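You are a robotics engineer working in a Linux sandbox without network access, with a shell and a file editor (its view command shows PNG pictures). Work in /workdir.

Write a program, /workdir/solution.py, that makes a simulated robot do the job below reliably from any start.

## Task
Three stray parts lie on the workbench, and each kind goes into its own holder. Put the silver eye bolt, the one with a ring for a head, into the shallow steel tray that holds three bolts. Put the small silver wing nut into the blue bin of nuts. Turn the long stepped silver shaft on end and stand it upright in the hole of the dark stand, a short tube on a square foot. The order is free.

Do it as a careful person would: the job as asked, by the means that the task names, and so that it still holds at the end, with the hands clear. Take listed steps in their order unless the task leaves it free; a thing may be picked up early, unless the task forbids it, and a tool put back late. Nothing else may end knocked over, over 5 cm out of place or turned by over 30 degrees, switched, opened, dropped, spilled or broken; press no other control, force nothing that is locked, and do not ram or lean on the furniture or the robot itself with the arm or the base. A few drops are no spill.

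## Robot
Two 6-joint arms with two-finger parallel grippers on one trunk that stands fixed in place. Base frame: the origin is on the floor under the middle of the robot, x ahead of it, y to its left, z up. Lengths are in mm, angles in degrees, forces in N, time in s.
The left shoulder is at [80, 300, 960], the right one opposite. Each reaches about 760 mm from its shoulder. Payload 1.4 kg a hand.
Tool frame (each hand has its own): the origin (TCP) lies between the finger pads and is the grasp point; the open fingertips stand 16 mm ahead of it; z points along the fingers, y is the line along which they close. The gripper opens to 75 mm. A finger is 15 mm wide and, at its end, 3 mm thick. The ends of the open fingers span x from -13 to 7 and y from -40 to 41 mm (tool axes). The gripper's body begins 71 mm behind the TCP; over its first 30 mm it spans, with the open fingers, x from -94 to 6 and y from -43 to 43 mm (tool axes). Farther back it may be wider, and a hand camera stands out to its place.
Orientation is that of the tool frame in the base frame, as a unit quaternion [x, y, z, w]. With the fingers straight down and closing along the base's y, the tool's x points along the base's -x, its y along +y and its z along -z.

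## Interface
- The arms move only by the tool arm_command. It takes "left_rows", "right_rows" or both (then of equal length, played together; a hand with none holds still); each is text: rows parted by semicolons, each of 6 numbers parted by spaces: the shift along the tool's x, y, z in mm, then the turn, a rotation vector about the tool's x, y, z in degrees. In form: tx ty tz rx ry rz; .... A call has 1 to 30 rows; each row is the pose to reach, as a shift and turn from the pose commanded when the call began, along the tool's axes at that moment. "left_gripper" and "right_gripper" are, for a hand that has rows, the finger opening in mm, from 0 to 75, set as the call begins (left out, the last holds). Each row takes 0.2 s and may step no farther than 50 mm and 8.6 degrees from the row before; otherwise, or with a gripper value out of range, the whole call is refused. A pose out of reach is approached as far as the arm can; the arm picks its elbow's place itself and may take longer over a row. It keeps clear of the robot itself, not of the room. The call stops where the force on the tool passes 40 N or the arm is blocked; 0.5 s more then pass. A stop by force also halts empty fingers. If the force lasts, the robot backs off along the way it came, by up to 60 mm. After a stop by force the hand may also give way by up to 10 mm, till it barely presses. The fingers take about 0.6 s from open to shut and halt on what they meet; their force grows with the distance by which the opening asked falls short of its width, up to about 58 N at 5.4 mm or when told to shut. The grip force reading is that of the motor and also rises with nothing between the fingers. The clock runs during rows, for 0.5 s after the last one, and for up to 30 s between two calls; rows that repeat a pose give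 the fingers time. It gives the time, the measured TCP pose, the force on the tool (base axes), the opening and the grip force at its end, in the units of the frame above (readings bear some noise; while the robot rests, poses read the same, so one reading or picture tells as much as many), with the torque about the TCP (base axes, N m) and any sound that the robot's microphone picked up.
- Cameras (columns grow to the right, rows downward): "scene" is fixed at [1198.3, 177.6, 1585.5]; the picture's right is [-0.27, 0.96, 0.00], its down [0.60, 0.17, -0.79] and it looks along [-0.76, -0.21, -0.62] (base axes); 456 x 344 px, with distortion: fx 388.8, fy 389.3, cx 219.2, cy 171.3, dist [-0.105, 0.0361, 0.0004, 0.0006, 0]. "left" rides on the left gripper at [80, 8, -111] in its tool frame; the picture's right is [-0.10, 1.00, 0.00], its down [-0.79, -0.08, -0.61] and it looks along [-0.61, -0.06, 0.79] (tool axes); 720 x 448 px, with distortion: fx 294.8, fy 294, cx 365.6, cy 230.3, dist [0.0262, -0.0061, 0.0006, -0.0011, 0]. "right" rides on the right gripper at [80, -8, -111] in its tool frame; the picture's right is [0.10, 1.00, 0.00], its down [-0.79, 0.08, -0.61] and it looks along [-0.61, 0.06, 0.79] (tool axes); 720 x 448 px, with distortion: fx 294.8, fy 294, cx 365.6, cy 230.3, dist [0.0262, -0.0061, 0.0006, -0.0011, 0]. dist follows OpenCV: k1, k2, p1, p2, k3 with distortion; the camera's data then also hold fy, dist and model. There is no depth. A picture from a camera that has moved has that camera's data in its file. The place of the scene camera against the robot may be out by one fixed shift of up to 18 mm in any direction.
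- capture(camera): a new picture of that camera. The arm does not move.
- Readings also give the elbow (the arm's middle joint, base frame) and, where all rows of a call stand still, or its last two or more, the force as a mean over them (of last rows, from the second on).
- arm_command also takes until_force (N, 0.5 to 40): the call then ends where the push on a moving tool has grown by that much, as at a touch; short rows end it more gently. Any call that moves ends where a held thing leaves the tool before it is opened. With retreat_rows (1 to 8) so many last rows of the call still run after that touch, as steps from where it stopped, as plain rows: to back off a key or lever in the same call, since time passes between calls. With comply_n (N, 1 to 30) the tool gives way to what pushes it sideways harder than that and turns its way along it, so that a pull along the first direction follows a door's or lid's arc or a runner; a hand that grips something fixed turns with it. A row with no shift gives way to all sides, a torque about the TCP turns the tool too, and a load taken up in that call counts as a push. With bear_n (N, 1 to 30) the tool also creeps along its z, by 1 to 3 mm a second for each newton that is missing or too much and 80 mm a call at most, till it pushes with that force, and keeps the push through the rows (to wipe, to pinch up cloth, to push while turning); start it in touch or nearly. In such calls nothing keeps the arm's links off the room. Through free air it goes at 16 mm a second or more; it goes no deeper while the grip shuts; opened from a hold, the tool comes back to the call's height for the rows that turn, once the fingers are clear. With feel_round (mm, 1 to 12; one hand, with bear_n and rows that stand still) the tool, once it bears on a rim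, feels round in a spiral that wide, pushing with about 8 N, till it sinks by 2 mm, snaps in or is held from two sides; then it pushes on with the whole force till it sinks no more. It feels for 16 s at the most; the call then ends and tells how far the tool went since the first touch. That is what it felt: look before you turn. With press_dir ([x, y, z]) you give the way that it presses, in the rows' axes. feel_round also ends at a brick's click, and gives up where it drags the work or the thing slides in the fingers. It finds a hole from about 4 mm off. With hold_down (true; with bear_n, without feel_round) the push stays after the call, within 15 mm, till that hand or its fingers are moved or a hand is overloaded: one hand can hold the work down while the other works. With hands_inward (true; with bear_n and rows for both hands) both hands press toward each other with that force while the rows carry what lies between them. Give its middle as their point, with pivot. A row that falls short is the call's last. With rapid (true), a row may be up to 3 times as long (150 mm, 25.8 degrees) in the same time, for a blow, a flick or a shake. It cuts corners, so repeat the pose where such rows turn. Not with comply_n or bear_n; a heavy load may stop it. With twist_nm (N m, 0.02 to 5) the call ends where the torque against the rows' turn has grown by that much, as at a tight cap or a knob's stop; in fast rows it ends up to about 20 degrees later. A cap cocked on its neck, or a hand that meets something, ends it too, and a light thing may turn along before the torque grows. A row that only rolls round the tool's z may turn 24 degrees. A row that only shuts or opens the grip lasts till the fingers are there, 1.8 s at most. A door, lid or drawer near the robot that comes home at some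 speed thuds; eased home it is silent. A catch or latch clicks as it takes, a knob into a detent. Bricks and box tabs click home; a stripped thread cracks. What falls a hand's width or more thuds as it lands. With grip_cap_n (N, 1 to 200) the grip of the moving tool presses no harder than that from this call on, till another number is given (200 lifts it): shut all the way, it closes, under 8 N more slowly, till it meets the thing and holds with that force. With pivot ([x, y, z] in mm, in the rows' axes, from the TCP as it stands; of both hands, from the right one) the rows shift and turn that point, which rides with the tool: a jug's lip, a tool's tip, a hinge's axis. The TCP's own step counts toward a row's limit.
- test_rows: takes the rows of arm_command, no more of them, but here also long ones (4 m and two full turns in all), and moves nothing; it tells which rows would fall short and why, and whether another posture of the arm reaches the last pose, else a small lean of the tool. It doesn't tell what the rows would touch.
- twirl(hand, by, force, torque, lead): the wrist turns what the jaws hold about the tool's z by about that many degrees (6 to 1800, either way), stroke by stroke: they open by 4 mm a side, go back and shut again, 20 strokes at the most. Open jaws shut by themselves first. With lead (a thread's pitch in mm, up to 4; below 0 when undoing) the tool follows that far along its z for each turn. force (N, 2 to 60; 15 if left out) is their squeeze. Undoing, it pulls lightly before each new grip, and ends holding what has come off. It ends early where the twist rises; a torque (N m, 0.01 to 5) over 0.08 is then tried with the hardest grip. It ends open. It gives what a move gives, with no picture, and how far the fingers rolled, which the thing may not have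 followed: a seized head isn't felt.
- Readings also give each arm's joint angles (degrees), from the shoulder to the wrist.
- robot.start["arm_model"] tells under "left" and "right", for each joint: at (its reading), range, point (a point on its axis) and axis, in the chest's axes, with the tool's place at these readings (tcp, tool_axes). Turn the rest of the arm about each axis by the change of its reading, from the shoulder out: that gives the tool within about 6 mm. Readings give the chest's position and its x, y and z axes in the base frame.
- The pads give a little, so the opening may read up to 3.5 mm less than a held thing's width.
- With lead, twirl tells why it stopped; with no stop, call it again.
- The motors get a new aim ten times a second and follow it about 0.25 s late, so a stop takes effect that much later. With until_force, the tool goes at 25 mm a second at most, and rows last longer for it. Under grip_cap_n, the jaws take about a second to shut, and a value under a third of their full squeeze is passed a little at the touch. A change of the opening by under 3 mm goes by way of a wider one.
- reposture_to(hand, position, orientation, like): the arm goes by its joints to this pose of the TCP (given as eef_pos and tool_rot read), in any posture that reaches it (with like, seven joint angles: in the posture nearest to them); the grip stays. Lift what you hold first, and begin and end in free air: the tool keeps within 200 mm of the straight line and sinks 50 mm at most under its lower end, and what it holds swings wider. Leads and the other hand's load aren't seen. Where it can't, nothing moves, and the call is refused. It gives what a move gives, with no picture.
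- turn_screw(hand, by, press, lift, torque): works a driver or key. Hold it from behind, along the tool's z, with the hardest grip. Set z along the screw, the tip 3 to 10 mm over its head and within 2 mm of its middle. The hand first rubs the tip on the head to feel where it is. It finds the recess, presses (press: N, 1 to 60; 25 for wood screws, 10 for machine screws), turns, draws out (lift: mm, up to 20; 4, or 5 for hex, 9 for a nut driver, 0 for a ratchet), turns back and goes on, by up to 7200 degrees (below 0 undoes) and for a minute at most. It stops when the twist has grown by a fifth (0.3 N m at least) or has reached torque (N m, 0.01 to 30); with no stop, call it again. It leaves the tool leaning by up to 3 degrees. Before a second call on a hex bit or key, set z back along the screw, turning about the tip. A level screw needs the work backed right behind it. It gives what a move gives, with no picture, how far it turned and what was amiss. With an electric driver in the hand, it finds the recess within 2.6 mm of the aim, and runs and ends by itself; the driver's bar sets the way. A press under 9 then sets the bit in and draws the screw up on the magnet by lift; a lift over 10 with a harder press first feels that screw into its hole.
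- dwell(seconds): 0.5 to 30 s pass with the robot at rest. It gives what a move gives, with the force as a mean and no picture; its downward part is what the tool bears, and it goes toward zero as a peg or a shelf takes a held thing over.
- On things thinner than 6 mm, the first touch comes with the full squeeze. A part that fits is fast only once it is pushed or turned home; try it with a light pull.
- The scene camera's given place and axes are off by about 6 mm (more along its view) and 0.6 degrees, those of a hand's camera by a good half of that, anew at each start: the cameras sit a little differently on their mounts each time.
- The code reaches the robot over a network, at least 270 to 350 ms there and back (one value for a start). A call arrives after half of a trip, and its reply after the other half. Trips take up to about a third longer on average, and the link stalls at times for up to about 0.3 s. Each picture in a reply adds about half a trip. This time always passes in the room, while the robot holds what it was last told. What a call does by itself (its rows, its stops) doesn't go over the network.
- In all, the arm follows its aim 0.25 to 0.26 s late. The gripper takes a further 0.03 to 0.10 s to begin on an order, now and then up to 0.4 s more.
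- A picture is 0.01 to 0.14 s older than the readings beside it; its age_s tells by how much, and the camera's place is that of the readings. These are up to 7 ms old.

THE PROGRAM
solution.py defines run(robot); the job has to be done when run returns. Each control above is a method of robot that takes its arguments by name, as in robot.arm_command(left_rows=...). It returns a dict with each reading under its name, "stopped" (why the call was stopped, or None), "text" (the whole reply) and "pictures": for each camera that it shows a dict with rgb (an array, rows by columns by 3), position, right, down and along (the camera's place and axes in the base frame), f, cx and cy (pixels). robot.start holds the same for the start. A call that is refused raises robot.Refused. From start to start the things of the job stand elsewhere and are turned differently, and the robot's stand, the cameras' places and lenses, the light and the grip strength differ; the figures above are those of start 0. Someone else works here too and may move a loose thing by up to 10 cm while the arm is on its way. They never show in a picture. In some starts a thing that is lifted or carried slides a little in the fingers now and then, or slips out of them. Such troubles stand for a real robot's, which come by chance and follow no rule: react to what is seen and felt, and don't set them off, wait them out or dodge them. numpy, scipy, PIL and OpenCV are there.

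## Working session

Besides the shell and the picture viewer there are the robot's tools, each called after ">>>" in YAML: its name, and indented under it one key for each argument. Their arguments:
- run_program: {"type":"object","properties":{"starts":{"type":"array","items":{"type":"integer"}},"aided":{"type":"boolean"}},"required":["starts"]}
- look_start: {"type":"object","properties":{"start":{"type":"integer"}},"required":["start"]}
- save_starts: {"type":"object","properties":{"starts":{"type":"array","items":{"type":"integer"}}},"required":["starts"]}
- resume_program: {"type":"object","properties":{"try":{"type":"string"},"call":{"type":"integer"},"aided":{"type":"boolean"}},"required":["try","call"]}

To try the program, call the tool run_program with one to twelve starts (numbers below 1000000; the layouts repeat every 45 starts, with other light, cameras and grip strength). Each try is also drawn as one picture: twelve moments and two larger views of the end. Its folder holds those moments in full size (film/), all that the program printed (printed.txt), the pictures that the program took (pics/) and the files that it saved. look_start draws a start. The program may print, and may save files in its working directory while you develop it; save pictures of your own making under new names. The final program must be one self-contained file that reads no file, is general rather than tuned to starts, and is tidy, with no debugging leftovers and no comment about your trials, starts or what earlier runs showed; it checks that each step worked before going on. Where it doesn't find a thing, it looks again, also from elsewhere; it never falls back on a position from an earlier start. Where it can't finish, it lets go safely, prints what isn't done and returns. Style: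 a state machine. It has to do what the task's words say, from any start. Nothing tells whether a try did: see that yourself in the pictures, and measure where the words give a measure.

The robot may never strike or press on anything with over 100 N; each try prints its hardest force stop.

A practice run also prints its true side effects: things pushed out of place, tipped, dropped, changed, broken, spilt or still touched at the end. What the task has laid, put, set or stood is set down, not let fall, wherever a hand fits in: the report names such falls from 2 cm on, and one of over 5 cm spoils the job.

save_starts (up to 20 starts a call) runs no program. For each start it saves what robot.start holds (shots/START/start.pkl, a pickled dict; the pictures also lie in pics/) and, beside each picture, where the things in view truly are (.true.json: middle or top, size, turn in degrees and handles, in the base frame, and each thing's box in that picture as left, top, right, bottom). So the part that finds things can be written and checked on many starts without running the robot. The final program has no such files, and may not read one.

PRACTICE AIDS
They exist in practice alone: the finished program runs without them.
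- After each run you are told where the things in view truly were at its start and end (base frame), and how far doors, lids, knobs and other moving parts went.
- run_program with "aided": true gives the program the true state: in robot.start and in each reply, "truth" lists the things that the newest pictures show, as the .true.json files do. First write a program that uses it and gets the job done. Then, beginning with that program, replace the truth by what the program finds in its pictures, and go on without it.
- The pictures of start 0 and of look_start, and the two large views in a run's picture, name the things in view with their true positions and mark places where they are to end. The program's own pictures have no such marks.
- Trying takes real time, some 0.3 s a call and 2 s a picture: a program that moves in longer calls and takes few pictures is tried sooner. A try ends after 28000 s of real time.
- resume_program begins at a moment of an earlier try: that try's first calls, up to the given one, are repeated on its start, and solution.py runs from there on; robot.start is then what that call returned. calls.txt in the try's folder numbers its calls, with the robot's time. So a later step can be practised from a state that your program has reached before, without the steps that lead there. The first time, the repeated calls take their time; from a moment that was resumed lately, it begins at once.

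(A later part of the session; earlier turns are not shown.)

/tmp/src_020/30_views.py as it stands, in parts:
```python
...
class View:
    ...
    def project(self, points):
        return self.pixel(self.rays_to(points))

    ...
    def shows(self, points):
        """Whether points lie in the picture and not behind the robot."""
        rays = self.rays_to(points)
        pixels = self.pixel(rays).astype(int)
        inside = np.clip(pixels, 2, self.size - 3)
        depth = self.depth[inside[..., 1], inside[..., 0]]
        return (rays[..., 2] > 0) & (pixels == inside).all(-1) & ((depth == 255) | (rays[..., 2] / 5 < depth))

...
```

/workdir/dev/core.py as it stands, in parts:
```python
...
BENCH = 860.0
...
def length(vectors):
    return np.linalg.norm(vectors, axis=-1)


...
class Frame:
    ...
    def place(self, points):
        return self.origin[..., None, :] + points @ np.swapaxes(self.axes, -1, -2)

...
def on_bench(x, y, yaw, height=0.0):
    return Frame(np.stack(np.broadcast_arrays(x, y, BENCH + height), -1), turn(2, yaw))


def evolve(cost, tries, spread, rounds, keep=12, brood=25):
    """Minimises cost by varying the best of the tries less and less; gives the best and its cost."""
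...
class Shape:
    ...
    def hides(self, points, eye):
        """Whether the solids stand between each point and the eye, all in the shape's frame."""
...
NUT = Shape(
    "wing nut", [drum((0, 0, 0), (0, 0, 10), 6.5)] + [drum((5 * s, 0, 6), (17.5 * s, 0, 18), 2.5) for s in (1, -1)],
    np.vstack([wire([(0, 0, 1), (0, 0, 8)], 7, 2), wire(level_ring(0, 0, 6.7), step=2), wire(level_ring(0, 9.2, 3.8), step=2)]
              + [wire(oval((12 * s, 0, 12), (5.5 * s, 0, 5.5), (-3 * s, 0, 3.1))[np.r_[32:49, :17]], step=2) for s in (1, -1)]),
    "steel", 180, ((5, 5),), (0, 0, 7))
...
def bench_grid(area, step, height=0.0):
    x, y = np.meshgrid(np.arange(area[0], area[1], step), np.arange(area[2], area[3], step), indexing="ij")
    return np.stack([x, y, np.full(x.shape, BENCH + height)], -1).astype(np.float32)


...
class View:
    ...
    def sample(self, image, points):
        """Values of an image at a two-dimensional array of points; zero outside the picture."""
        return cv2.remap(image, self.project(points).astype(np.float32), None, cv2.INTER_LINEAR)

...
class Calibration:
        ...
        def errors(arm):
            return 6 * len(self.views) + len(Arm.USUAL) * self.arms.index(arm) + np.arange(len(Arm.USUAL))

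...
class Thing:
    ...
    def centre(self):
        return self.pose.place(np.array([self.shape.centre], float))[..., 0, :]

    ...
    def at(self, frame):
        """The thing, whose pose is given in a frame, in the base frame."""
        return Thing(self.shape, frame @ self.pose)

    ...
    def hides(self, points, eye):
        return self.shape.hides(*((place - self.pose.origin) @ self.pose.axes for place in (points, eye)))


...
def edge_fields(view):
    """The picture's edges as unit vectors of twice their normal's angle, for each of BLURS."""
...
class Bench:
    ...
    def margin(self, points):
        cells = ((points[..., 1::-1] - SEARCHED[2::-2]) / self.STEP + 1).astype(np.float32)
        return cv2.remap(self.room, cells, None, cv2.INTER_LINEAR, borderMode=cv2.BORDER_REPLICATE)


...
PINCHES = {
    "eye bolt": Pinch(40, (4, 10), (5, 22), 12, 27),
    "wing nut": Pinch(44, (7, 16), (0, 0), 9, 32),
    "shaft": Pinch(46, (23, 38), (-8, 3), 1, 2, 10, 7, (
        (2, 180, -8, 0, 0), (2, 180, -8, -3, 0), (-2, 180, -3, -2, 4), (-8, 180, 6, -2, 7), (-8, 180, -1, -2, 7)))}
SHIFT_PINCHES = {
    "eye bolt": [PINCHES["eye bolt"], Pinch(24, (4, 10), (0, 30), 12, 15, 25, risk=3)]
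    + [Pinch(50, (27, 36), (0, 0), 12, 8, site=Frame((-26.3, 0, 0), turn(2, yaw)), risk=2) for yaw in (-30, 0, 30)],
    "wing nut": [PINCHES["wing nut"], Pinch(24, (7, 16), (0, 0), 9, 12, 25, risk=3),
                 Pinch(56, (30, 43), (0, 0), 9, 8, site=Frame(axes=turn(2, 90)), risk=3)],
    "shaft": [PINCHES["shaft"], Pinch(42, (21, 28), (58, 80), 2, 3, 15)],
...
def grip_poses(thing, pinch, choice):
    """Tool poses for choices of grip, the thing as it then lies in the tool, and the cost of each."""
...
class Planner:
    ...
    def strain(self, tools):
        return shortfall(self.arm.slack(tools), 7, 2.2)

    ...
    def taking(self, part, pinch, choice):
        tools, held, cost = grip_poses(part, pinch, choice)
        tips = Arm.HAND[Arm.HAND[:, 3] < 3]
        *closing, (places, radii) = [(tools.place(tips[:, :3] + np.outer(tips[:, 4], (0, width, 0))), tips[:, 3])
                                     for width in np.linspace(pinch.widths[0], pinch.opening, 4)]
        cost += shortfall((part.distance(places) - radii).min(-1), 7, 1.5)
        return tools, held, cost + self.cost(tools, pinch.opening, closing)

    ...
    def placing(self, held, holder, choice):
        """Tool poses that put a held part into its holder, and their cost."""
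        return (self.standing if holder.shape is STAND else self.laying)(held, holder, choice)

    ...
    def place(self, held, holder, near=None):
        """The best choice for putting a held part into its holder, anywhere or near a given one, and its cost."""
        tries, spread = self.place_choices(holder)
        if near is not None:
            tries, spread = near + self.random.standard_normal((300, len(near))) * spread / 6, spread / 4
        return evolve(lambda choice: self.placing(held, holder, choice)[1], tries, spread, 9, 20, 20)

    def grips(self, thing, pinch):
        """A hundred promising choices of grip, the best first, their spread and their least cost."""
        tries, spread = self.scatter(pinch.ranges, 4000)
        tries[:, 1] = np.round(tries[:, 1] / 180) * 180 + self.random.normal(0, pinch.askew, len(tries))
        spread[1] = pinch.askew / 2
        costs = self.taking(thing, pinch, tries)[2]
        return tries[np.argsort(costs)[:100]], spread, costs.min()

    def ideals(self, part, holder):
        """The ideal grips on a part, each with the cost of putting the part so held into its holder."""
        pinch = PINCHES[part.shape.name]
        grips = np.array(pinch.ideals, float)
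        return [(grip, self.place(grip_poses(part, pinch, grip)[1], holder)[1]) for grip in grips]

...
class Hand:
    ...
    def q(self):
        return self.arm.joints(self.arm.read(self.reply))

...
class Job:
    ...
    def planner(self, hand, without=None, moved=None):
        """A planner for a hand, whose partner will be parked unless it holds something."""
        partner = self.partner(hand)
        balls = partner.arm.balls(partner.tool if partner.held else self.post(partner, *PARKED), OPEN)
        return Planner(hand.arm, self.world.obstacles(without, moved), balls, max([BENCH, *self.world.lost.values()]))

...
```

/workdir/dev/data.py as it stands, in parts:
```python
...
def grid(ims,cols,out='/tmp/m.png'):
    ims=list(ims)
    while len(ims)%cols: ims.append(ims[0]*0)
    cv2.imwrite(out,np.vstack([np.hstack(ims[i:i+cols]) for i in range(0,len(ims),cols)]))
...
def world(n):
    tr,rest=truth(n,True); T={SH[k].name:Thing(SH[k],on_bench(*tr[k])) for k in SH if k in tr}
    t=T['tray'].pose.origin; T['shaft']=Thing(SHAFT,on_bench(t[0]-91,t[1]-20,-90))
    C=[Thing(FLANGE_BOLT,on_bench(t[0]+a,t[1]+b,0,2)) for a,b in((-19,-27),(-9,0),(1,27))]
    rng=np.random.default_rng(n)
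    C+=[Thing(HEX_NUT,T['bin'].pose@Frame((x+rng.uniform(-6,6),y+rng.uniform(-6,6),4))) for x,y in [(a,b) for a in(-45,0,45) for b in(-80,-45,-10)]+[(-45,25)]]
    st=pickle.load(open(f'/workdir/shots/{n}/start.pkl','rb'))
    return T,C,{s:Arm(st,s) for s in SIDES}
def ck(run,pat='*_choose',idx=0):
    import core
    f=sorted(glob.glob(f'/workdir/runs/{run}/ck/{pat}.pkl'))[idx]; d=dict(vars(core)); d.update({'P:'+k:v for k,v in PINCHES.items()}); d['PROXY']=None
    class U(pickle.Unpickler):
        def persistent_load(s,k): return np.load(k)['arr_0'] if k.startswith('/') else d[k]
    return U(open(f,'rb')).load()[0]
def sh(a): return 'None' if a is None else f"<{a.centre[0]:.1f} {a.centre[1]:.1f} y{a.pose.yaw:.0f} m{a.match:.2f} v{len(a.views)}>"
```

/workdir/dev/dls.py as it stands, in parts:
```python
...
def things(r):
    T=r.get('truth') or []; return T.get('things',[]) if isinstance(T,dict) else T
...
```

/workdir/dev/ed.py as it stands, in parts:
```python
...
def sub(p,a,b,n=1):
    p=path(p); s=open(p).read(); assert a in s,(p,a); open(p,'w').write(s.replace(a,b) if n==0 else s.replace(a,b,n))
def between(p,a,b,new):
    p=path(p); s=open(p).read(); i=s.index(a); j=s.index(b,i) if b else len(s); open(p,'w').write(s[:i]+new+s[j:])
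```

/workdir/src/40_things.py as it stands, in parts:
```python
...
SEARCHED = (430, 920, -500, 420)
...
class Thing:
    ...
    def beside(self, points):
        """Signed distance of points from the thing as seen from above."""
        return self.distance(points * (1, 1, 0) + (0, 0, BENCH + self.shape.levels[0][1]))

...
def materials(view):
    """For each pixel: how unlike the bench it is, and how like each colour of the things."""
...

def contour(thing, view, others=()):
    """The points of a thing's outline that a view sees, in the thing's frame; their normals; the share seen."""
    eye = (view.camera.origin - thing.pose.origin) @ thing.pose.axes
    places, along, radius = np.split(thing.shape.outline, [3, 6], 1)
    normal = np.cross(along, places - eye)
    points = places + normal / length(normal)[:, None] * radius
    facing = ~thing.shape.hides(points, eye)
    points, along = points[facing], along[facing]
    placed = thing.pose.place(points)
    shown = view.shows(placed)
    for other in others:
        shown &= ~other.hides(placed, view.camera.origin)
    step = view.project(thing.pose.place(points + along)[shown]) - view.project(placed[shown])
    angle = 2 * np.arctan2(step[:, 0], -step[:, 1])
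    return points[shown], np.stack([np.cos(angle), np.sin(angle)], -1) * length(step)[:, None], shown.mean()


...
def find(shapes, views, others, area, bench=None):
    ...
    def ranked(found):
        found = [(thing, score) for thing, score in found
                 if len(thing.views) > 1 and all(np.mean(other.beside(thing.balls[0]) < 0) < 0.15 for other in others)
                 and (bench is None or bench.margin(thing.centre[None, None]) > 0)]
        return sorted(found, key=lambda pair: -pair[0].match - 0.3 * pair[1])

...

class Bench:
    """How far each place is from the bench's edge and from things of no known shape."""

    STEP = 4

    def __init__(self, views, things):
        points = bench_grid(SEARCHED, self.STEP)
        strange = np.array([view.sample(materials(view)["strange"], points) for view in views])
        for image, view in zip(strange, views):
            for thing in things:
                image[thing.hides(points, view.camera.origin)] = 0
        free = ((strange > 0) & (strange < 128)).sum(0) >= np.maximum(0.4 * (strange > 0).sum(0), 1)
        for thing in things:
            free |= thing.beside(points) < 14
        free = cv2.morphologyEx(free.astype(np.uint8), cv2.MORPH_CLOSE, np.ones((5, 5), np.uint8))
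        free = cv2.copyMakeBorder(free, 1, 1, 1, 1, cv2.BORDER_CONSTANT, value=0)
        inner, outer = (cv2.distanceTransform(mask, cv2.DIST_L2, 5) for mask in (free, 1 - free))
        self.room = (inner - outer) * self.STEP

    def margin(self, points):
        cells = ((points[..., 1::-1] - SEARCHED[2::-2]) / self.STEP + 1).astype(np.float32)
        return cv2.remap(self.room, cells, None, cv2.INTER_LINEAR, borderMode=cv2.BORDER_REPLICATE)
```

```bash
cd /workdir && cat src/20_arm.py; sed -n 1,87p src/10_geometry.py | grep -A22 "def evolve"
```

```text
# ---------------------------------------------------------------- arm model

OPEN = 75.0
FINGER_DEPTHS = (1.5, 7, 14, 23, 34, 46, 60, 72)


def hand_balls():
    """The hand as balls in the tool's frame: x, y, z, radius, and the share of the opening in y."""
    balls = []
    for depth in FINGER_DEPTHS:
        radius = 1.5 + depth / 8
        back = np.interp(depth, (0, 66, 76), (-8, -62, -94)) + radius
        for x in np.linspace(5.5 - radius, back, 2 + int((-radius - back) / max(9, 2 * radius))):
            balls += [(x, side * radius, 16 - depth, radius, side / 2) for side in (1, -1)]
    balls += [(1, side * (depth / 4 - 2), 16 - depth, 5, side / 2) for depth in range(36, 77, 8) for side in (1, -1)]
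    balls += [(x, y, -86, 16, 0) for x in (-83, -57, -31, -5) for y in (-31, 0, 31)]
    balls += [(-44, 0, z, 31, 0) for z in (-118, -145, -175)]
    balls += [(x, 0, -121, 7, 0) for x in range(0, 75, 12)]
    return np.array(balls)


def travel_between(first, second):
    """Roughly how far the hand's parts travel between joint vectors."""
    return length((second - first) * (9, 9, 6, 4, 3, 2))


def with_elbow(q, elbow):
    """Joint vectors with another elbow angle and the wrist in the same direction."""
    return q + (elbow - q[..., 2:3]) * (0, -0.5, 1, -0.5, 0, 0)


class Arm:
    """Kinematics of one arm and the errors between its readings and its true pose.

    Joint vectors hold azimuth, shoulder, elbow, wrist pitch, wrist side and roll. The errors are
    six joint offsets, three sags under gravity, the tool's shift in the start pose and the camera's seat.
    """

    USUAL = np.r_[0, -0.6, -0.25, 0, 0, 0, 0.6, 0.25, 0.2, 0, 0, -0.7, np.zeros(6)]
    SPREAD = np.r_[0.5, 0.5, 0.5, 3, 2, 2.5, 0.25, 0.2, 0.15, 2.5, 2.5, 2, 3.5, 3.5, 3.5, 0.3, 0.3, 0.3]
    LEVER, DAMPING = 240, 11
    HAND = hand_balls()

    def __init__(self, start, side):
        model = start["arm_model"][side]
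        chest = np.array(start["chest position"])
        point = np.array(model["point"]) + chest
        tool = Frame(model["tcp"] + chest, spin(spin_of(np.array(model["tool_axes"]).T)))
        roll_axis = np.array(model["axis"][6])
        wrist = point[6] + roll_axis * ((point[5] - point[6]) @ roll_axis)
        self.side = side
        self.base = np.array([point[0, 0], point[0, 1], point[1, 2]])
        self.offset = length(point[1] - self.base)
        self.links = length([point[3] - point[1], point[4] - point[3], wrist - point[4]])
        self.hand = tool.axes.T @ (tool.origin - wrist)
        used = [0, 1, 3, 4, 5, 6]
        self.limits = np.array(model["range"])[used]
        self.limits[1:5] += (self.joints(tool) - np.array(model["at"])[used])[1:5, None]
        self.limits[2, 0] = 0
        self.camera = self.read(start).inverse() @ camera_frame(start["pictures"][side])
        self.home = self.joints(self.read(start))
        self.errors = self.USUAL.copy()
        self.fingertips = None

    def read(self, reply):
        return Frame(reply[self.side + "_eef_pos"], Rotation.from_quat(reply[self.side + "_tool_rot"]).as_matrix())

    def chain(self, q):
        """Elbow, pitch joint and wrist as points, and the axes of the wrist's first link."""
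        lean = np.cumsum(q[..., 1:4], -1)
        out = self.offset + np.cumsum(np.sin(np.radians(lean)) * self.links, -1)
        up = np.cumsum(np.cos(np.radians(lean)) * self.links, -1)
        azimuth = np.radians(q[..., :1])
        points = self.base + np.stack([out * np.cos(azimuth), out * np.sin(azimuth), up], -1)
        return points, turn(2, q[..., 0]) @ turn(1, lean[..., 2])

    def tool(self, q):
        points, axes = self.chain(q)
        return Frame(points[..., 2, :], axes @ turn(0, q[..., 4]) @ turn(2, q[..., 5])) @ Frame(self.hand)

    def joints(self, tool):
        """Inverse of tool(); out of reach, the elbow comes out negative."""
        wrist = tool.origin - tool.axes @ self.hand - self.base
        azimuth = np.arctan2(wrist[..., 1], wrist[..., 0])
        local = turn(2, -np.degrees(azimuth)) @ tool.axes
        lean = np.arctan2(local[..., 0, 2], local[..., 2, 2]) % (2 * np.pi)
        side = -np.arcsin(np.clip(local[..., 1, 2], -1, 1))
        roll = np.arctan2(local[..., 1, 0], local[..., 1, 1])
        upper, fore, last = self.links
        out = length(wrist[..., :2]) - self.offset - last * np.sin(lean)
        up = wrist[..., 2] - last * np.cos(lean)
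        cosine = (out ** 2 + up ** 2 - upper ** 2 - fore ** 2) / (2 * upper * fore)
        elbow = np.arccos(np.clip(cosine, -1, 1)) - np.sqrt(2 * np.maximum(cosine - 1, 0))
        shoulder = np.arctan2(out, up) - np.arctan2(fore * np.sin(elbow), upper + fore * np.cos(elbow))
        return np.degrees(np.stack([azimuth, shoulder, elbow, lean - shoulder - elbow, side, roll], -1))

    def jacobian(self, q):
        """For each joint: how it shifts and turns the tool, the turn counted as a shift at the end of a lever."""
        points, axes = self.chain(q)
        tool, across = self.tool(q), axes[..., 1]
        shoulder = self.base + self.offset * np.cross(across, UP)
        pivots = np.stack([self.base + 0 * across, shoulder, *np.moveaxis(points, -2, 0), points[..., 2, :]], -2)
        turns = np.stack([UP + 0 * across, across, across, across, axes[..., 0], tool.axes[..., 2]], -2)
        return np.concatenate([np.cross(turns, tool.origin[..., None, :] - pivots), self.LEVER * turns], -1)

    @staticmethod
    def offsets(q, errors):
        lever = np.sin(np.radians(np.cumsum(q[..., 1:4], -1)))
        moment = lever @ np.array([[0.6, 0, 0], [0.5, 1, 0], [0.15, 0.3, 1]])
        offsets = np.zeros(np.shape(q)) + errors[:6]
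        offsets[..., 1:4] += moment * errors[6:9]
        return offsets

    def bend(self, q, errors):
        """Degrees by which the joints differ from their readings: their offsets, and a fixed shift of the tool."""
        read, bent = self.tool(np.array([self.home, self.home + self.offsets(self.home, errors)])).origin
        jacobian = self.jacobian(q)
        normal = jacobian @ np.swapaxes(jacobian, -1, -2) + self.DAMPING ** 2 * np.eye(6)
        shift = np.linalg.solve(normal, jacobian[..., :3] @ (errors[9:12] + read - bent)[:, None])[..., 0]
        return self.offsets(q, errors) + np.degrees(shift)

    def true_tool(self, q, errors=None):
        return self.tool(q + self.bend(q, self.errors if errors is None else errors))

    def reach_for(self, tool):
        """The joint readings that bring the tool truly nearest to a pose, and the degrees that the elbow has to spare.

        As the arm straightens, the elbow's bend grows so that its product with the reading stays about the same.
        """
        q = true = self.joints(tool)
        elbow = true[..., 2:3]
        for _ in range(3):
            q = with_elbow(q, np.maximum(q[..., 2:3], np.maximum(elbow / 2, 10)))
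            bend = self.bend(q, self.errors)
            product = (bend * q)[..., 2:3]
            square = elbow * abs(elbow) - 4 * product
            spare = np.sign(square) * np.sqrt(abs(square))
            q = with_elbow(true - bend, np.maximum((elbow + spare) / 2, np.sqrt(np.maximum(product, 0))))
        return q, spare[..., 0]

    def true_joints(self, tool):
        return self.reach_for(tool)[0]

    def seat(self, errors=None):
        return self.camera.nudged((self.errors if errors is None else errors)[12:])

    def slack(self, tool):
        """Degrees to the nearest joint limit; the elbow counts a third, as it gives little reach."""
        (q, spare), true = self.reach_for(tool), self.joints(tool)
        room = np.minimum(np.minimum(q, true) - self.limits[:, 0], self.limits[:, 1] - np.maximum(q, true))
        room[..., 2] = np.minimum(room[..., 2], spare) / 3
        return room.min(-1)

    def balls(self, tool, opening, held=None):
        """The hand, its camera, the arm and what it holds at these true poses, as middles and radii of balls."""
        joints, axes = self.chain(self.joints(tool))
        hand = self.HAND[:, :3] + np.outer(self.HAND[:, 4], (0, opening, 0))
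        camera = self.camera.origin + (7, 0, -9)
        motors = Frame(joints[..., 2, :], axes).place(np.array([(-68.0, 0, -4), (-45, 0, -50), (0, 0, -74)]))
        share = np.linspace(0, 1, 7)[:, None]
        shoulder = np.broadcast_to(self.base, joints[..., :1, :].shape)
        links = [joints[..., :1, :] * (1 - share) + end * share for end in (joints[..., 1:2, :], shoulder)]
        load, load_radii = (np.zeros((0, 3)), []) if held is None else held.balls
        middles = np.concatenate([tool.place(np.vstack([hand, camera, load])), motors, *links], -2)
        return middles, np.r_[self.HAND[:, 3], 17, load_radii, 38, 30, 40, np.full(14, 38)]
def evolve(cost, tries, spread, rounds, keep=12, brood=25):
    """Minimises cost by varying the best of the tries less and less; gives the best and its cost."""
    random = np.random.default_rng(len(tries))
    costs = cost(tries)
    for shrink in 0.65 ** np.arange(rounds):
        best = np.argsort(costs)[:keep]
        young = np.repeat(tries[best], brood, 0)
        young = young + random.standard_normal(young.shape) * spread * shrink * random.uniform(0.2, 1.2, (len(young), 1))
        tries, costs = np.vstack([tries[best], young]), np.r_[costs[best], cost(young)]
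    return tries[costs.argmin()], costs.min()
```

```bash
cd /workdir && dev/py - <<'E'
from data import *
import core
core.log=lambda *a: print('  ',*a) if a[0]!='route' else None
j=ck('021_start30','*_plan',-1)
print({k:sh(v) for k,v in j.world.things.items()})
part,holder=j.world.things['wing nut'],j.world.things['bin']
for h in j.hands:
    P=j.planner(h,'wing nut'); print(h.side,h.arm.errors[:12])
    print(' ideals',[(g,round(c,1)) for g,c in P.ideals(part,holder)])
    for p in SHIFT_PINCHES['wing nut']:
        g,s,c=P.grips(part,p); 
        ch,cc=evolve(lambda x:P.taking(part,p,x)[2],g,s,8)
        print('  pinch',p.opening,g[0],round(c,1),ch,round(cc,1))
E
```

```text
{'bin': '<634.6 -59.5 y82 m0.43 v8>', 'stand': '<748.7 95.4 y18 m0.47 v5>', 'tray': '<670.1 251.1 y0 m0.44 v7>', 'wing nut': '<658.2 110.2 y67 m0.34 v5>', 'shaft': '<748.7 95.4 y0 m0.00 v0>'}
left [-0.  -0.8 -0.5 -2.1 -0.7 -3.6  0.6  0.2  0.2 -0.3  0.2 -0.8]
 ideals [(array([ 8.,  0., 28.,  0.,  0.]), np.float64(12.8)), (array([  8., 180.,  28.,   0.,   0.]), np.float64(14.1))]
  pinch 44 [  0.  -47.6  49.1   0.    0. ] 8.1 [  0.  -48.   49.6   0.    0. ] 7.7
  pinch 24 [  0.  212.2  41.1  23.8   0. ] 73.4 [  0.  160.5  -9.   25.2   0. ] 29.7
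  pinch 56 [  0.  182.6  42.4   0.    0. ] 4.3 [  0.  181.6  42.4   0.    0. ] 4.3
right [-0.3 -0.8 -0.4  0.7 -1.4  0.3  0.5  0.2  0.2  0.1  1.2 -0.1]
 ideals [(array([ 8.,  0., 28.,  0.,  0.]), np.float64(2.2)), (array([  8., 180.,  28.,   0.,   0.]), np.float64(2.5))]
  pinch 44 [  0.  -20.3  49.6   0.    0. ] 207.8 [  0.  -23.8  63.    0.    0. ] 105.5
  pinch 24 [  0.   -9.   49.7 -21.4   0. ] 186.1 [  0.  -19.9  56.6 -26.4   0. ] 91.5
  pinch 56 [  0.   17.1 -34.5   0.    0. ] 281.3 [  0.  195.8  86.3   0.    0. ] 139.3
```

```bash
cd /workdir && dev/py - <<'E'
from data import *
import core
core.log=lambda *a: print('  ',*a) if a[0]!='route' else None
j=ck('021_start30','*_plan',-1)
part,holder=j.world.things['wing nut'],j.world.things['bin']
L,R=[j.planner(h,'wing nut') for h in j.hands]
pinch=PINCHES['wing nut']
held=grip_poses(part,pinch,np.array([0,0,28.,0,0]))[1]
ch,c=L.place(held,holder); t=L.placing(held,holder,ch[None])[0]; print('left place',ch,c,held.at(t).centre, L.strain(t))
for x in (555,570,590):
  for y in (60,80,100,120):
    out=[]
    for yaw in (0,35,70):
        th=Thing(NUT,on_bench(x,y,yaw)); out.append(round(R.grips(th,pinch)[2],1))
    print(x,y,j.world.bench.margin(np.array([[[x,y,860.]]])),out, R.grips(Thing(NUT,on_bench(x,y,35)),pinch)[0][0])
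E
```

```text
left place [-12.9  24.2  -8.3  46.9 -20.9  35.5] 12.817572800978024 [[608.8 -68.7 911.1]] [0.4]
555 60 [[50.6]] [np.float64(91.3), np.float64(100.7), np.float64(100.8)] [ 0.   2.3 34.5  0.   0. ]
555 80 [[49.]] [np.float64(3.1), np.float64(5.5), np.float64(31.7)] [  0.  -39.4  47.5   0.    0. ]
555 100 [[49.]] [np.float64(1.3), np.float64(1.3), np.float64(6.0)] [  0.  -13.2  40.9   0.    0. ]
555 120 [[49.]] [np.float64(1.8), np.float64(1.3), np.float64(2.0)] [ 0.   5.1 42.8  0.   0. ]
570 60 [[65.6]] [np.float64(92.6), np.float64(100.8), np.float64(101.0)] [ 0.   3.3 37.   0.   0. ]
570 80 [[64.]] [np.float64(4.3), np.float64(7.0), np.float64(33.6)] [  0.  -38.6  49.2   0.    0. ]
570 100 [[64.]] [np.float64(1.8), np.float64(1.9), np.float64(9.5)] [  0.  -19.1  45.4   0.    0. ]
570 120 [[64.]] [np.float64(2.1), np.float64(1.6), np.float64(2.8)] [ 0.  -2.7 45.6  0.   0. ]
590 60 [[85.6]] [np.float64(101.3), np.float64(101.1), np.float64(101.4)] [ 0.  -0.7 40.7  0.   0. ]
590 80 [[84.]] [np.float64(15.9), np.float64(10.7), np.float64(77.1)] [  0.  -32.9  48.6   0.    0. ]
590 100 [[84.]] [np.float64(3.2), np.float64(3.8), np.float64(13.2)] [  0.  -18.4  49.3   0.    0. ]
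590 120 [[84.]] [np.float64(3.5), np.float64(2.4), np.float64(3.5)] [ 0.  -0.7 49.   0.   0. ]
```

```bash
cd /workdir && dev/py - <<'E'
from data import *
ims=[]
for r in ('021_start30','021_start31'):
    j=ck(r,'*_plan',0); V=j.world.views
    pts=bench_grid((430,640,-100,330),1.0)
    row=[]
    for v in [V[-1],V[0],V[1],V[2],V[3]]:
        im=v.sample(v.rgb,pts)[...,::-1].astype(np.uint8).copy()
        for x in range(450,640,25): im[x-430,:12]=(0,0,255); cv2.putText(im,str(x),(14,x-426),0,0.35,(0,0,255))
        m=j.world.bench.margin(pts); im[abs(m)<1.2]=(0,255,0)
        row.append(im[:210,:430]); print(r,v.arm and v.arm.side,v.camera.origin)
    ims+=row[:3]
grid(ims,3)
E
```

```text
021_start30 None [ 498.5  725.8 2019.5]
021_start30 left [ 313.4  305.2 1126.2]
021_start30 left [ 327.4  193.9 1122.9]
021_start30 left [ 421.1  103.  1136.7]
021_start30 left [ 494.3  339.2 1151.1]
021_start31 None [ 850.4  597.6 1579.2]
021_start31 left [ 320.9  299.7 1125.8]
021_start31 left [ 325.5  189.7 1125.8]
021_start31 left [ 424.   102.2 1138.6]
021_start31 left [ 490.7  339.8 1151.6]
```

View /tmp/m.png

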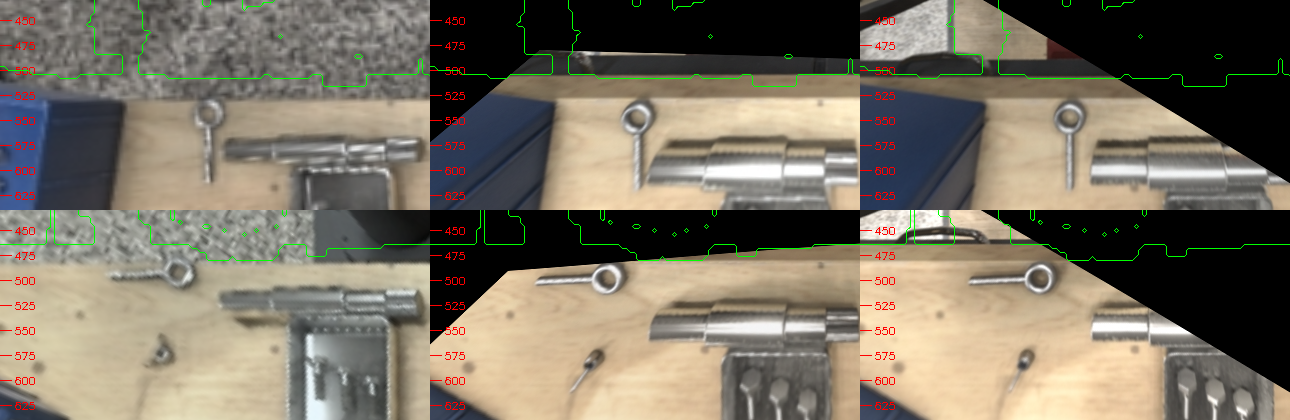

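```bash
cd /workdir && sed -n 1,110p src/30_views.py; cat > dev/edge.py <<'E'
from data import *
for r in sorted(glob.glob('/workdir/runs/0[12]*/ck/*_plan.pkl'),reverse=True):
    run=r.split('/')[3]
    if run[:3] not in sys.argv[1:] or r!=sorted(glob.glob(f'/workdir/runs/{run}/ck/*_plan.pkl'))[0]: continue
    j=ck(run,'*_plan',0); V=j.world.views[:9]; T=list(j.world.things.values())
    xs=np.arange(440,620,1.0); ys=np.arange(-380,400,6.0)
    pts=np.stack(np.broadcast_arrays(xs[:,None],ys,BENCH),-1)
    tot=0; cnt=0
    for v in V:
        step=v.project(pts+(0,1,0))-v.project(pts); a=2*np.arctan2(step[...,0],-step[...,1])
        f=v.sample(edge_fields(v)[1].astype(np.float32)/127,pts)
        seen=v.shows(pts)&~np.any([t.hides(pts,v.camera.origin) for t in T],0)
        tot=tot+((f[...,0]*np.cos(a)+f[...,1]*np.sin(a))*seen).sum(1); cnt=cnt+seen.sum(1)
    p=tot/np.maximum(cnt,100); k=p.argmax(); q=p.copy(); q[max(k-5,0):k+6]=0
    print(run,'edge',xs[k],'tray-edge',round(j.world.things['tray'].centre[0]-xs[k]),round(p[k],2),'second',xs[q.argmax()]-xs[k],round(q.max(),2),'beyond',round(p[k+6:].max(),2),V[-1].camera.origin,flush=True)
E
dev/py dev/edge.py 019 020 021
```

```text
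# ---------------------------------------------------------------- pictures and calibration

def camera_frame(picture):
    axes = np.array([picture["right"], picture["down"], picture["along"]]).T
    return Frame(picture["position"], spin(spin_of(axes)))


def bench_grid(area, step, height=0.0):
    x, y = np.meshgrid(np.arange(area[0], area[1], step), np.arange(area[2], area[3], step), indexing="ij")
    return np.stack([x, y, np.full(x.shape, BENCH + height)], -1).astype(np.float32)


def meet_bench(camera, rays):
    rays = rays @ np.swapaxes(camera.axes, -1, -2)
    origin = camera.origin[..., None, :]
    return origin + rays * (BENCH - origin[..., 2:]) / rays[..., 2:]


class View:
    """A picture, the pose of its camera, what in it the robot covers and what looks like the bench's wood."""

    def __init__(self, picture, camera, arm=None, q=None, robot_balls=()):
        self.camera, self.arm, self.q = camera, arm, q
        self.focal = np.array([picture["f"], picture["fy"]], np.float32)
        self.middle = np.array([picture["cx"], picture["cy"]], np.float32)
        self.lens = [float(value) for value in picture["dist"]]
        self.rgb = np.asarray(picture["rgb"], np.uint8)
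        self.size = np.array(self.rgb.shape[1::-1])
        self.tied = False
        self.depth = self.robot_depth(robot_balls)
        self.wood = self.find_wood()

    def pixel(self, rays):
        depth = np.maximum(rays[..., 2], 1e-3)
        x, y = rays[..., 0] / depth, rays[..., 1] / depth
        square = np.minimum(x * x + y * y, 3.0)
        k1, k2, p1, p2, k3 = self.lens
        gain = 1 + square * (k1 + square * (k2 + square * k3))
        bent = np.stack([x * gain + 2 * p1 * x * y + p2 * (square + 2 * x * x),
                         y * gain + p1 * (square + 2 * y * y) + 2 * p2 * x * y], -1)
        return np.clip(bent * self.focal + self.middle, -3000, 3000)

    def rays_to(self, points):
        return (points - self.camera.origin.astype(points.dtype)) @ self.camera.axes.astype(points.dtype)

    def project(self, points):
        return self.pixel(self.rays_to(points))

    def robot_depth(self, robot_balls):
        """How far the robot is at each pixel, in steps of 5 mm; 255 where it is not in the picture."""
        depth = np.full(self.rgb.shape[:2], 255, np.uint8)
        balls = [(ray, radius) for middles, radii in robot_balls for ray, radius in zip(self.rays_to(middles), radii)]
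        for ray, radius in sorted(balls, key=lambda ball: -ball[0][2]):
            if ray[2] > max(radius + 10, 0.5 * length(ray)):
                middle = tuple(int(value) for value in self.pixel(ray))
                cv2.circle(depth, middle, int(radius * self.focal[0] / ray[2]) + 2, min(int(ray[2] / 5), 254), -1)
        return cv2.morphologyEx(depth, cv2.MORPH_OPEN, np.ones((9, 9), np.uint8))

    def shows(self, points):
        """Whether points lie in the picture and not behind the robot."""
        rays = self.rays_to(points)
        pixels = self.pixel(rays).astype(int)
        inside = np.clip(pixels, 2, self.size - 3)
        depth = self.depth[inside[..., 1], inside[..., 0]]
        return (rays[..., 2] > 0) & (pixels == inside).all(-1) & ((depth == 255) | (rays[..., 2] / 5 < depth))

    def sample(self, image, points):
        """Values of an image at a two-dimensional array of points; zero outside the picture."""
        return cv2.remap(image, self.project(points).astype(np.float32), None, cv2.INTER_LINEAR)

    def find_wood(self):
        colour = np.log(blur(self.rgb.astype(np.float32), 1.0) + 8)
        red, green, blue = cv2.split(colour)
        hue = np.dstack([red - green, green - blue, colour.mean(-1)])
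        probe = self.sample(hue, bench_grid(AREA, 8)).reshape(-1, 3)
        probe = probe[(probe[:, 0] + probe[:, 1] > 0.12) & (probe[:, 0] < 0.35) & (probe[:, 2] > 4.5)]
        if len(probe) < 20:
            return np.zeros_like(self.depth)
        usual = np.median(probe, 0)
        warmth = hue[..., :2] @ usual[:2] / (usual[:2] @ usual[:2])
        tint = hue[..., :2] @ np.array([usual[1], -usual[0]]) / length(usual[:2])
        wood = (warmth > 0.5) & (warmth < 1.8) & (abs(tint) < 0.06) & (hue[..., 2] > usual[2] - 0.9)
        wood = cv2.morphologyEx(wood.astype(np.uint8), cv2.MORPH_CLOSE, np.ones((3, 3), np.uint8))
        wood = cv2.morphologyEx(wood, cv2.MORPH_OPEN, np.ones((7, 7), np.uint8))
        return cv2.erode(wood, np.ones((5, 5), np.uint8), borderValue=0)

    def grain(self, step, sigma):
        """The wood's grain as seen from straight above, and where it is seen."""
        points = bench_grid(AREA, step)
        *colours, wood = cv2.split(self.sample(np.dstack([self.rgb, self.wood]).astype(np.float32), points))
        grey = np.log(sum(colours) / 3 + 8)
        seen = ((wood > 0.99) & (self.camera.origin[2] - BENCH > 0.25 * length(self.rays_to(points))))
        seen = seen.astype(np.float32)
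        fine, coarse = (blur(grey * seen, s / step) / (blur(seen, s / step) + 1e-4) for s in (sigma, 4 * sigma))
        return np.tanh((fine - coarse) / 0.04) * seen, seen


def match_patches(first, second, step, half, reach):
    """Bench points of the first grain picture and where they show in the second."""
    (grain, seen), (other, other_seen) = first, second
    half, reach = int(half / step), int(reach / step)
    other = cv2.copyMakeBorder(other, reach, reach, reach, reach, cv2.BORDER_CONSTANT, value=0) + 1e-4
    box = (2 * half + 1, 2 * half + 1)
    usable = (cv2.blur(seen, box) > 0.65) & (cv2.blur(other_seen, box) > 0.4)
    places = [(i, j) for i in range(half, grain.shape[0] - half, int(18 / step))
              for j in range(half, grain.shape[1] - half, int(18 / step)) if usable[i, j]]
    found = []
    for i, j in places[::len(places) // 160 + 1]:
        window = other[i - half:i + half + 2 * reach + 1, j - half:j + half + 2 * reach + 1]
        score = cv2.matchTemplate(window, grain[i - half:i + half + 1, j - half:j + half + 1], cv2.TM_CCORR_NORMED)
021_start36 edge 481.0 tray-edge 139 0.37 second -19.0 0.23 beyond 0.12 [ 790.4  622.2 1543.1]
021_start35 edge 480.0 tray-edge 139 0.35 second -18.0 0.19 beyond 0.13 [1078.5  -68.7 1693.2]
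021_start34 edge 481.0 tray-edge 138 0.35 second -18.0 0.24 beyond 0.14 [ 689.9  539.3 1677.5]
021_start33 edge 480.0 tray-edge 139 0.41 second -18.0 0.21 beyond 0.13 [1067.4 -284.5 1683.9]
021_start31 edge 481.0 tray-edge 139 0.33 second -17.0 0.19 beyond 0.14 [ 850.4  597.6 1579.2]
021_start30 edge 529.0 tray-edge 141 0.37 second -23.0 0.22 beyond 0.13 [ 498.5  725.8 2019.5]
021_start29 edge 529.0 tray-edge 139 0.42 second -24.0 0.23 beyond 0.12 [1619.   140.1 1653.8]
021_start28 edge 480.0 tray-edge 139 0.35 second -19.0 0.18 beyond 0.11 [ 712.   666.5 1587.7]
020_start27 edge 529.0 tray-edge 140 0.41 second -23.0 0.26 beyond 0.15 [ 347.8 -458.2 1746.8]
020_start25 edge 480.0 tray-edge 141 0.36 second -17.0 0.24 beyond 0.14 [1103.  -235.  1620.4]
020_start24 edge 480.0 tray-edge 139 0.38 second -18.0 0.2 beyond 0.13 [ 709.7  862.7 1861. ]
020_start23 edge 528.0 tray-edge 139 0.42 second -23.0 0.26 beyond 0.16 [1135.9  322.  1584.9]
020_start22 edge 529.0 tray-edge 140 0.4 second -23.0 0.24 beyond 0.15 [1255.7 -137.  1532.2]
020_start21 edge 480.0 tray-edge 138 0.35 second -18.0 0.21 beyond 0.12 [1033.9  106.9 1749.6]
020_start20 edge 480.0 tray-edge 142 0.35 second -18.0 0.2 beyond 0.12 [1129.5  147.2 1617.5]
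020_start18 edge 480.0 tray-edge 139 0.35 second -19.0 0.19 beyond 0.13 [1226.3  101.3 1630.9]
019_start9 edge 530.0 tray-edge 139 0.41 second -24.0 0.21 beyond 0.14 [ 667.7 -712.2 1611.1]
019_start8 edge 481.0 tray-edge 140 0.37 second -18.0 0.19 beyond 0.11 [1034.   483.3 1507. ]
019_start26 edge 529.0 tray-edge 141 0.37 second -23.0 0.2 beyond 0.16 [ 906.1  405.7 1713.5]
019_start16 edge 530.0 tray-edge 139 0.39 second -23.0 0.23 beyond 0.14 [1428.8 -562.5 1714. ]
019_start15 edge 479.0 tray-edge 139 0.37 second -18.0 0.26 beyond 0.12 [ 106.  -878.1 1862.8]
019_start14 edge 480.0 tray-edge 138 0.34 second -18.0 0.19 beyond 0.11 [1225.1   65.3 1627.7]
019_start12 edge 480.0 tray-edge 140 0.35 second -18.0 0.22 beyond 0.13 [1228.1 -457.  1902.8]
019_start10 edge 479.0 tray-edge 140 0.35 second -18.0 0.19 beyond 0.14 [ 858.6 -454.3 1652.5]
```

```bash
cd /workdir && cp -r src /tmp/src_021 && dev/py - <<'E'
from ed import *
between('40','class Bench:','    def margin(self','''def near_edge(views):
    """The x of the bench's near edge: the line along y on which the views agree most in showing an edge."""
    points = bench_grid((440, 620, -380, 400), 2)
    response, count = 0.0, 0
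    for view in views:
        step = view.project(points + (0, 1, 0)) - view.project(points)
        field = view.sample(edge_fields(view)[1].astype(np.float32), points)
        shown = view.shows(points)
        response += ((field * doubled_normal(step)).sum(-1) * shown).sum(1)
        count += shown.sum(1)
    return points[np.argmax(response / np.maximum(count, 300)), 0, 0]


class Bench:
    """How far each place is from the bench's edge and from things of no known shape."""

    STEP = 4

    def __init__(self, views, things):
        self.edge = near_edge(views)
        points = bench_grid(SEARCHED, self.STEP)
        strange = np.array([view.sample(materials(view)["strange"], points) for view in views])
        for image, view in zip(strange, views):
            for thing in things:
                image[thing.hides(points, view.camera.origin)] = 0
        free = ((strange > 0) & (strange < 128)).sum(0) >= np.maximum(0.4 * (strange > 0).sum(0), 1)
        for thing in things:
            free |= thing.beside(points) < 14
        free = cv2.morphologyEx(free.astype(np.uint8), cv2.MORPH_CLOSE, np.ones((5, 5), np.uint8))
        free = cv2.copyMakeBorder(free * (points[..., 0] > self.edge), 1, 1, 1, 1, cv2.BORDER_CONSTANT, value=0)
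        inner, outer = (cv2.distanceTransform(mask, cv2.DIST_L2, 5) for mask in (free, 1 - free))
        self.room = (inner - outer) * self.STEP

''')
sub('40','''    angle = 2 * np.arctan2(step[:, 0], -step[:, 1])
    return points[shown], np.stack([np.cos(angle), np.sin(angle)], -1) * length(step)[:, None], shown.mean()
''','''    return points[shown], doubled_normal(step) * length(step)[:, None], shown.mean()
''')
sub('40','''def contour(thing''','''def doubled_normal(step):
    """What an edge field shows on a line that runs along a step in the picture."""
    angle = 2 * np.arctan2(step[..., 0], -step[..., 1])
    return np.stack([np.cos(angle), np.sin(angle)], -1)


def contour(thing''')
sub('40',"bench.margin(thing.centre[None, None]) > 0)]","bench.margin(thing.centre[None, None]) > -5)]")
E
grep -n "def between" -A8 dev/ed.py; sed -n '/^class Bench/,$p' src/40_things.py | tail -8; ls dev; cat dev/pl.py 2>/dev/null | head -30
```

```text
5:def between(p,a,b,new):
6-    p=path(p); s=open(p).read(); i=s.index(a); j=s.index(b,i) if b else len(s); open(p,'w').write(s[:i]+new+s[j:])
        free = cv2.morphologyEx(free.astype(np.uint8), cv2.MORPH_CLOSE, np.ones((5, 5), np.uint8))
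        free = cv2.copyMakeBorder(free * (points[..., 0] > self.edge), 1, 1, 1, 1, cv2.BORDER_CONSTANT, value=0)
        inner, outer = (cv2.distanceTransform(mask, cv2.DIST_L2, 5) for mask in (free, 1 - free))
        self.room = (inner - outer) * self.STEP

    def margin(self, points):
        cells = ((points[..., 1::-1] - SEARCHED[2::-2]) / self.STEP + 1).astype(np.float32)
        return cv2.remap(self.room, cells, None, cv2.INTER_LINEAR, borderMode=cv2.BORDER_REPLICATE)
__pycache__
ba.py
cal.py
cm.py
config.py
core.py
data.py
dls.py
dls2.py
ed.py
edge.py
errfit.py
errfit2.py
ex.py
f.py
falsefind.py
ff2.py
flip.py
gr.py
held.py
held2.py
jl.py
kin.py
lg
meas.py
mont.py
pl.py
plans.py
proxy.py
py
raise.py
reg.py
resume.py
rs
smoke.py
st
sync.py
tail.py
verdict.py
vis.py
from data import *
class B:
    def margin(s,p): return np.minimum(p[...,0]-476,780-p[...,0])
for n in map(int,sys.argv[1:]):
    T,C,A=world(n); T.pop('eye bolt',0); T.pop('wing nut',0); t0=time.time()
    other=A['right'].balls(Frame((380,-330,1080),attitude(0,25)),75)
    P=Planner(A['left'],[t for k,t in T.items() if k!='shaft']+C,other)
    I=P.ideals(T['shaft'],T['stand'])
    c,cost=P.shift(T['shaft'],SHIFT_PINCHES['shaft'][1],P,I,B()); s=Thing(SHAFT,slide(T['shaft'].pose,c[5:])); j,jc=P.job(s,T['stand'])
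    print(n,np.array([r for g,r in I]),'shift',c,'%.1f'%cost,'job',j,'%.1f'%jc,'t%.0f'%(time.time()-t0),flush=True)
    held=grip_poses(s,PINCHES['shaft'],j[:5])[1]; tool=P.placing(held,T['stand'],j[None,5:])[0]; q=P.arm.true_joints(tool)[0]
    m,r=P.arm.balls(tool[0],46); print('   q',q,'low %.0f'%((m[:,2]-r).min()-860),'gap %.0f'%P.gaps(m,r).min(),P.arm.true_joints(raised(tool,50-np.clip(j[6],0,17)))[0])
```

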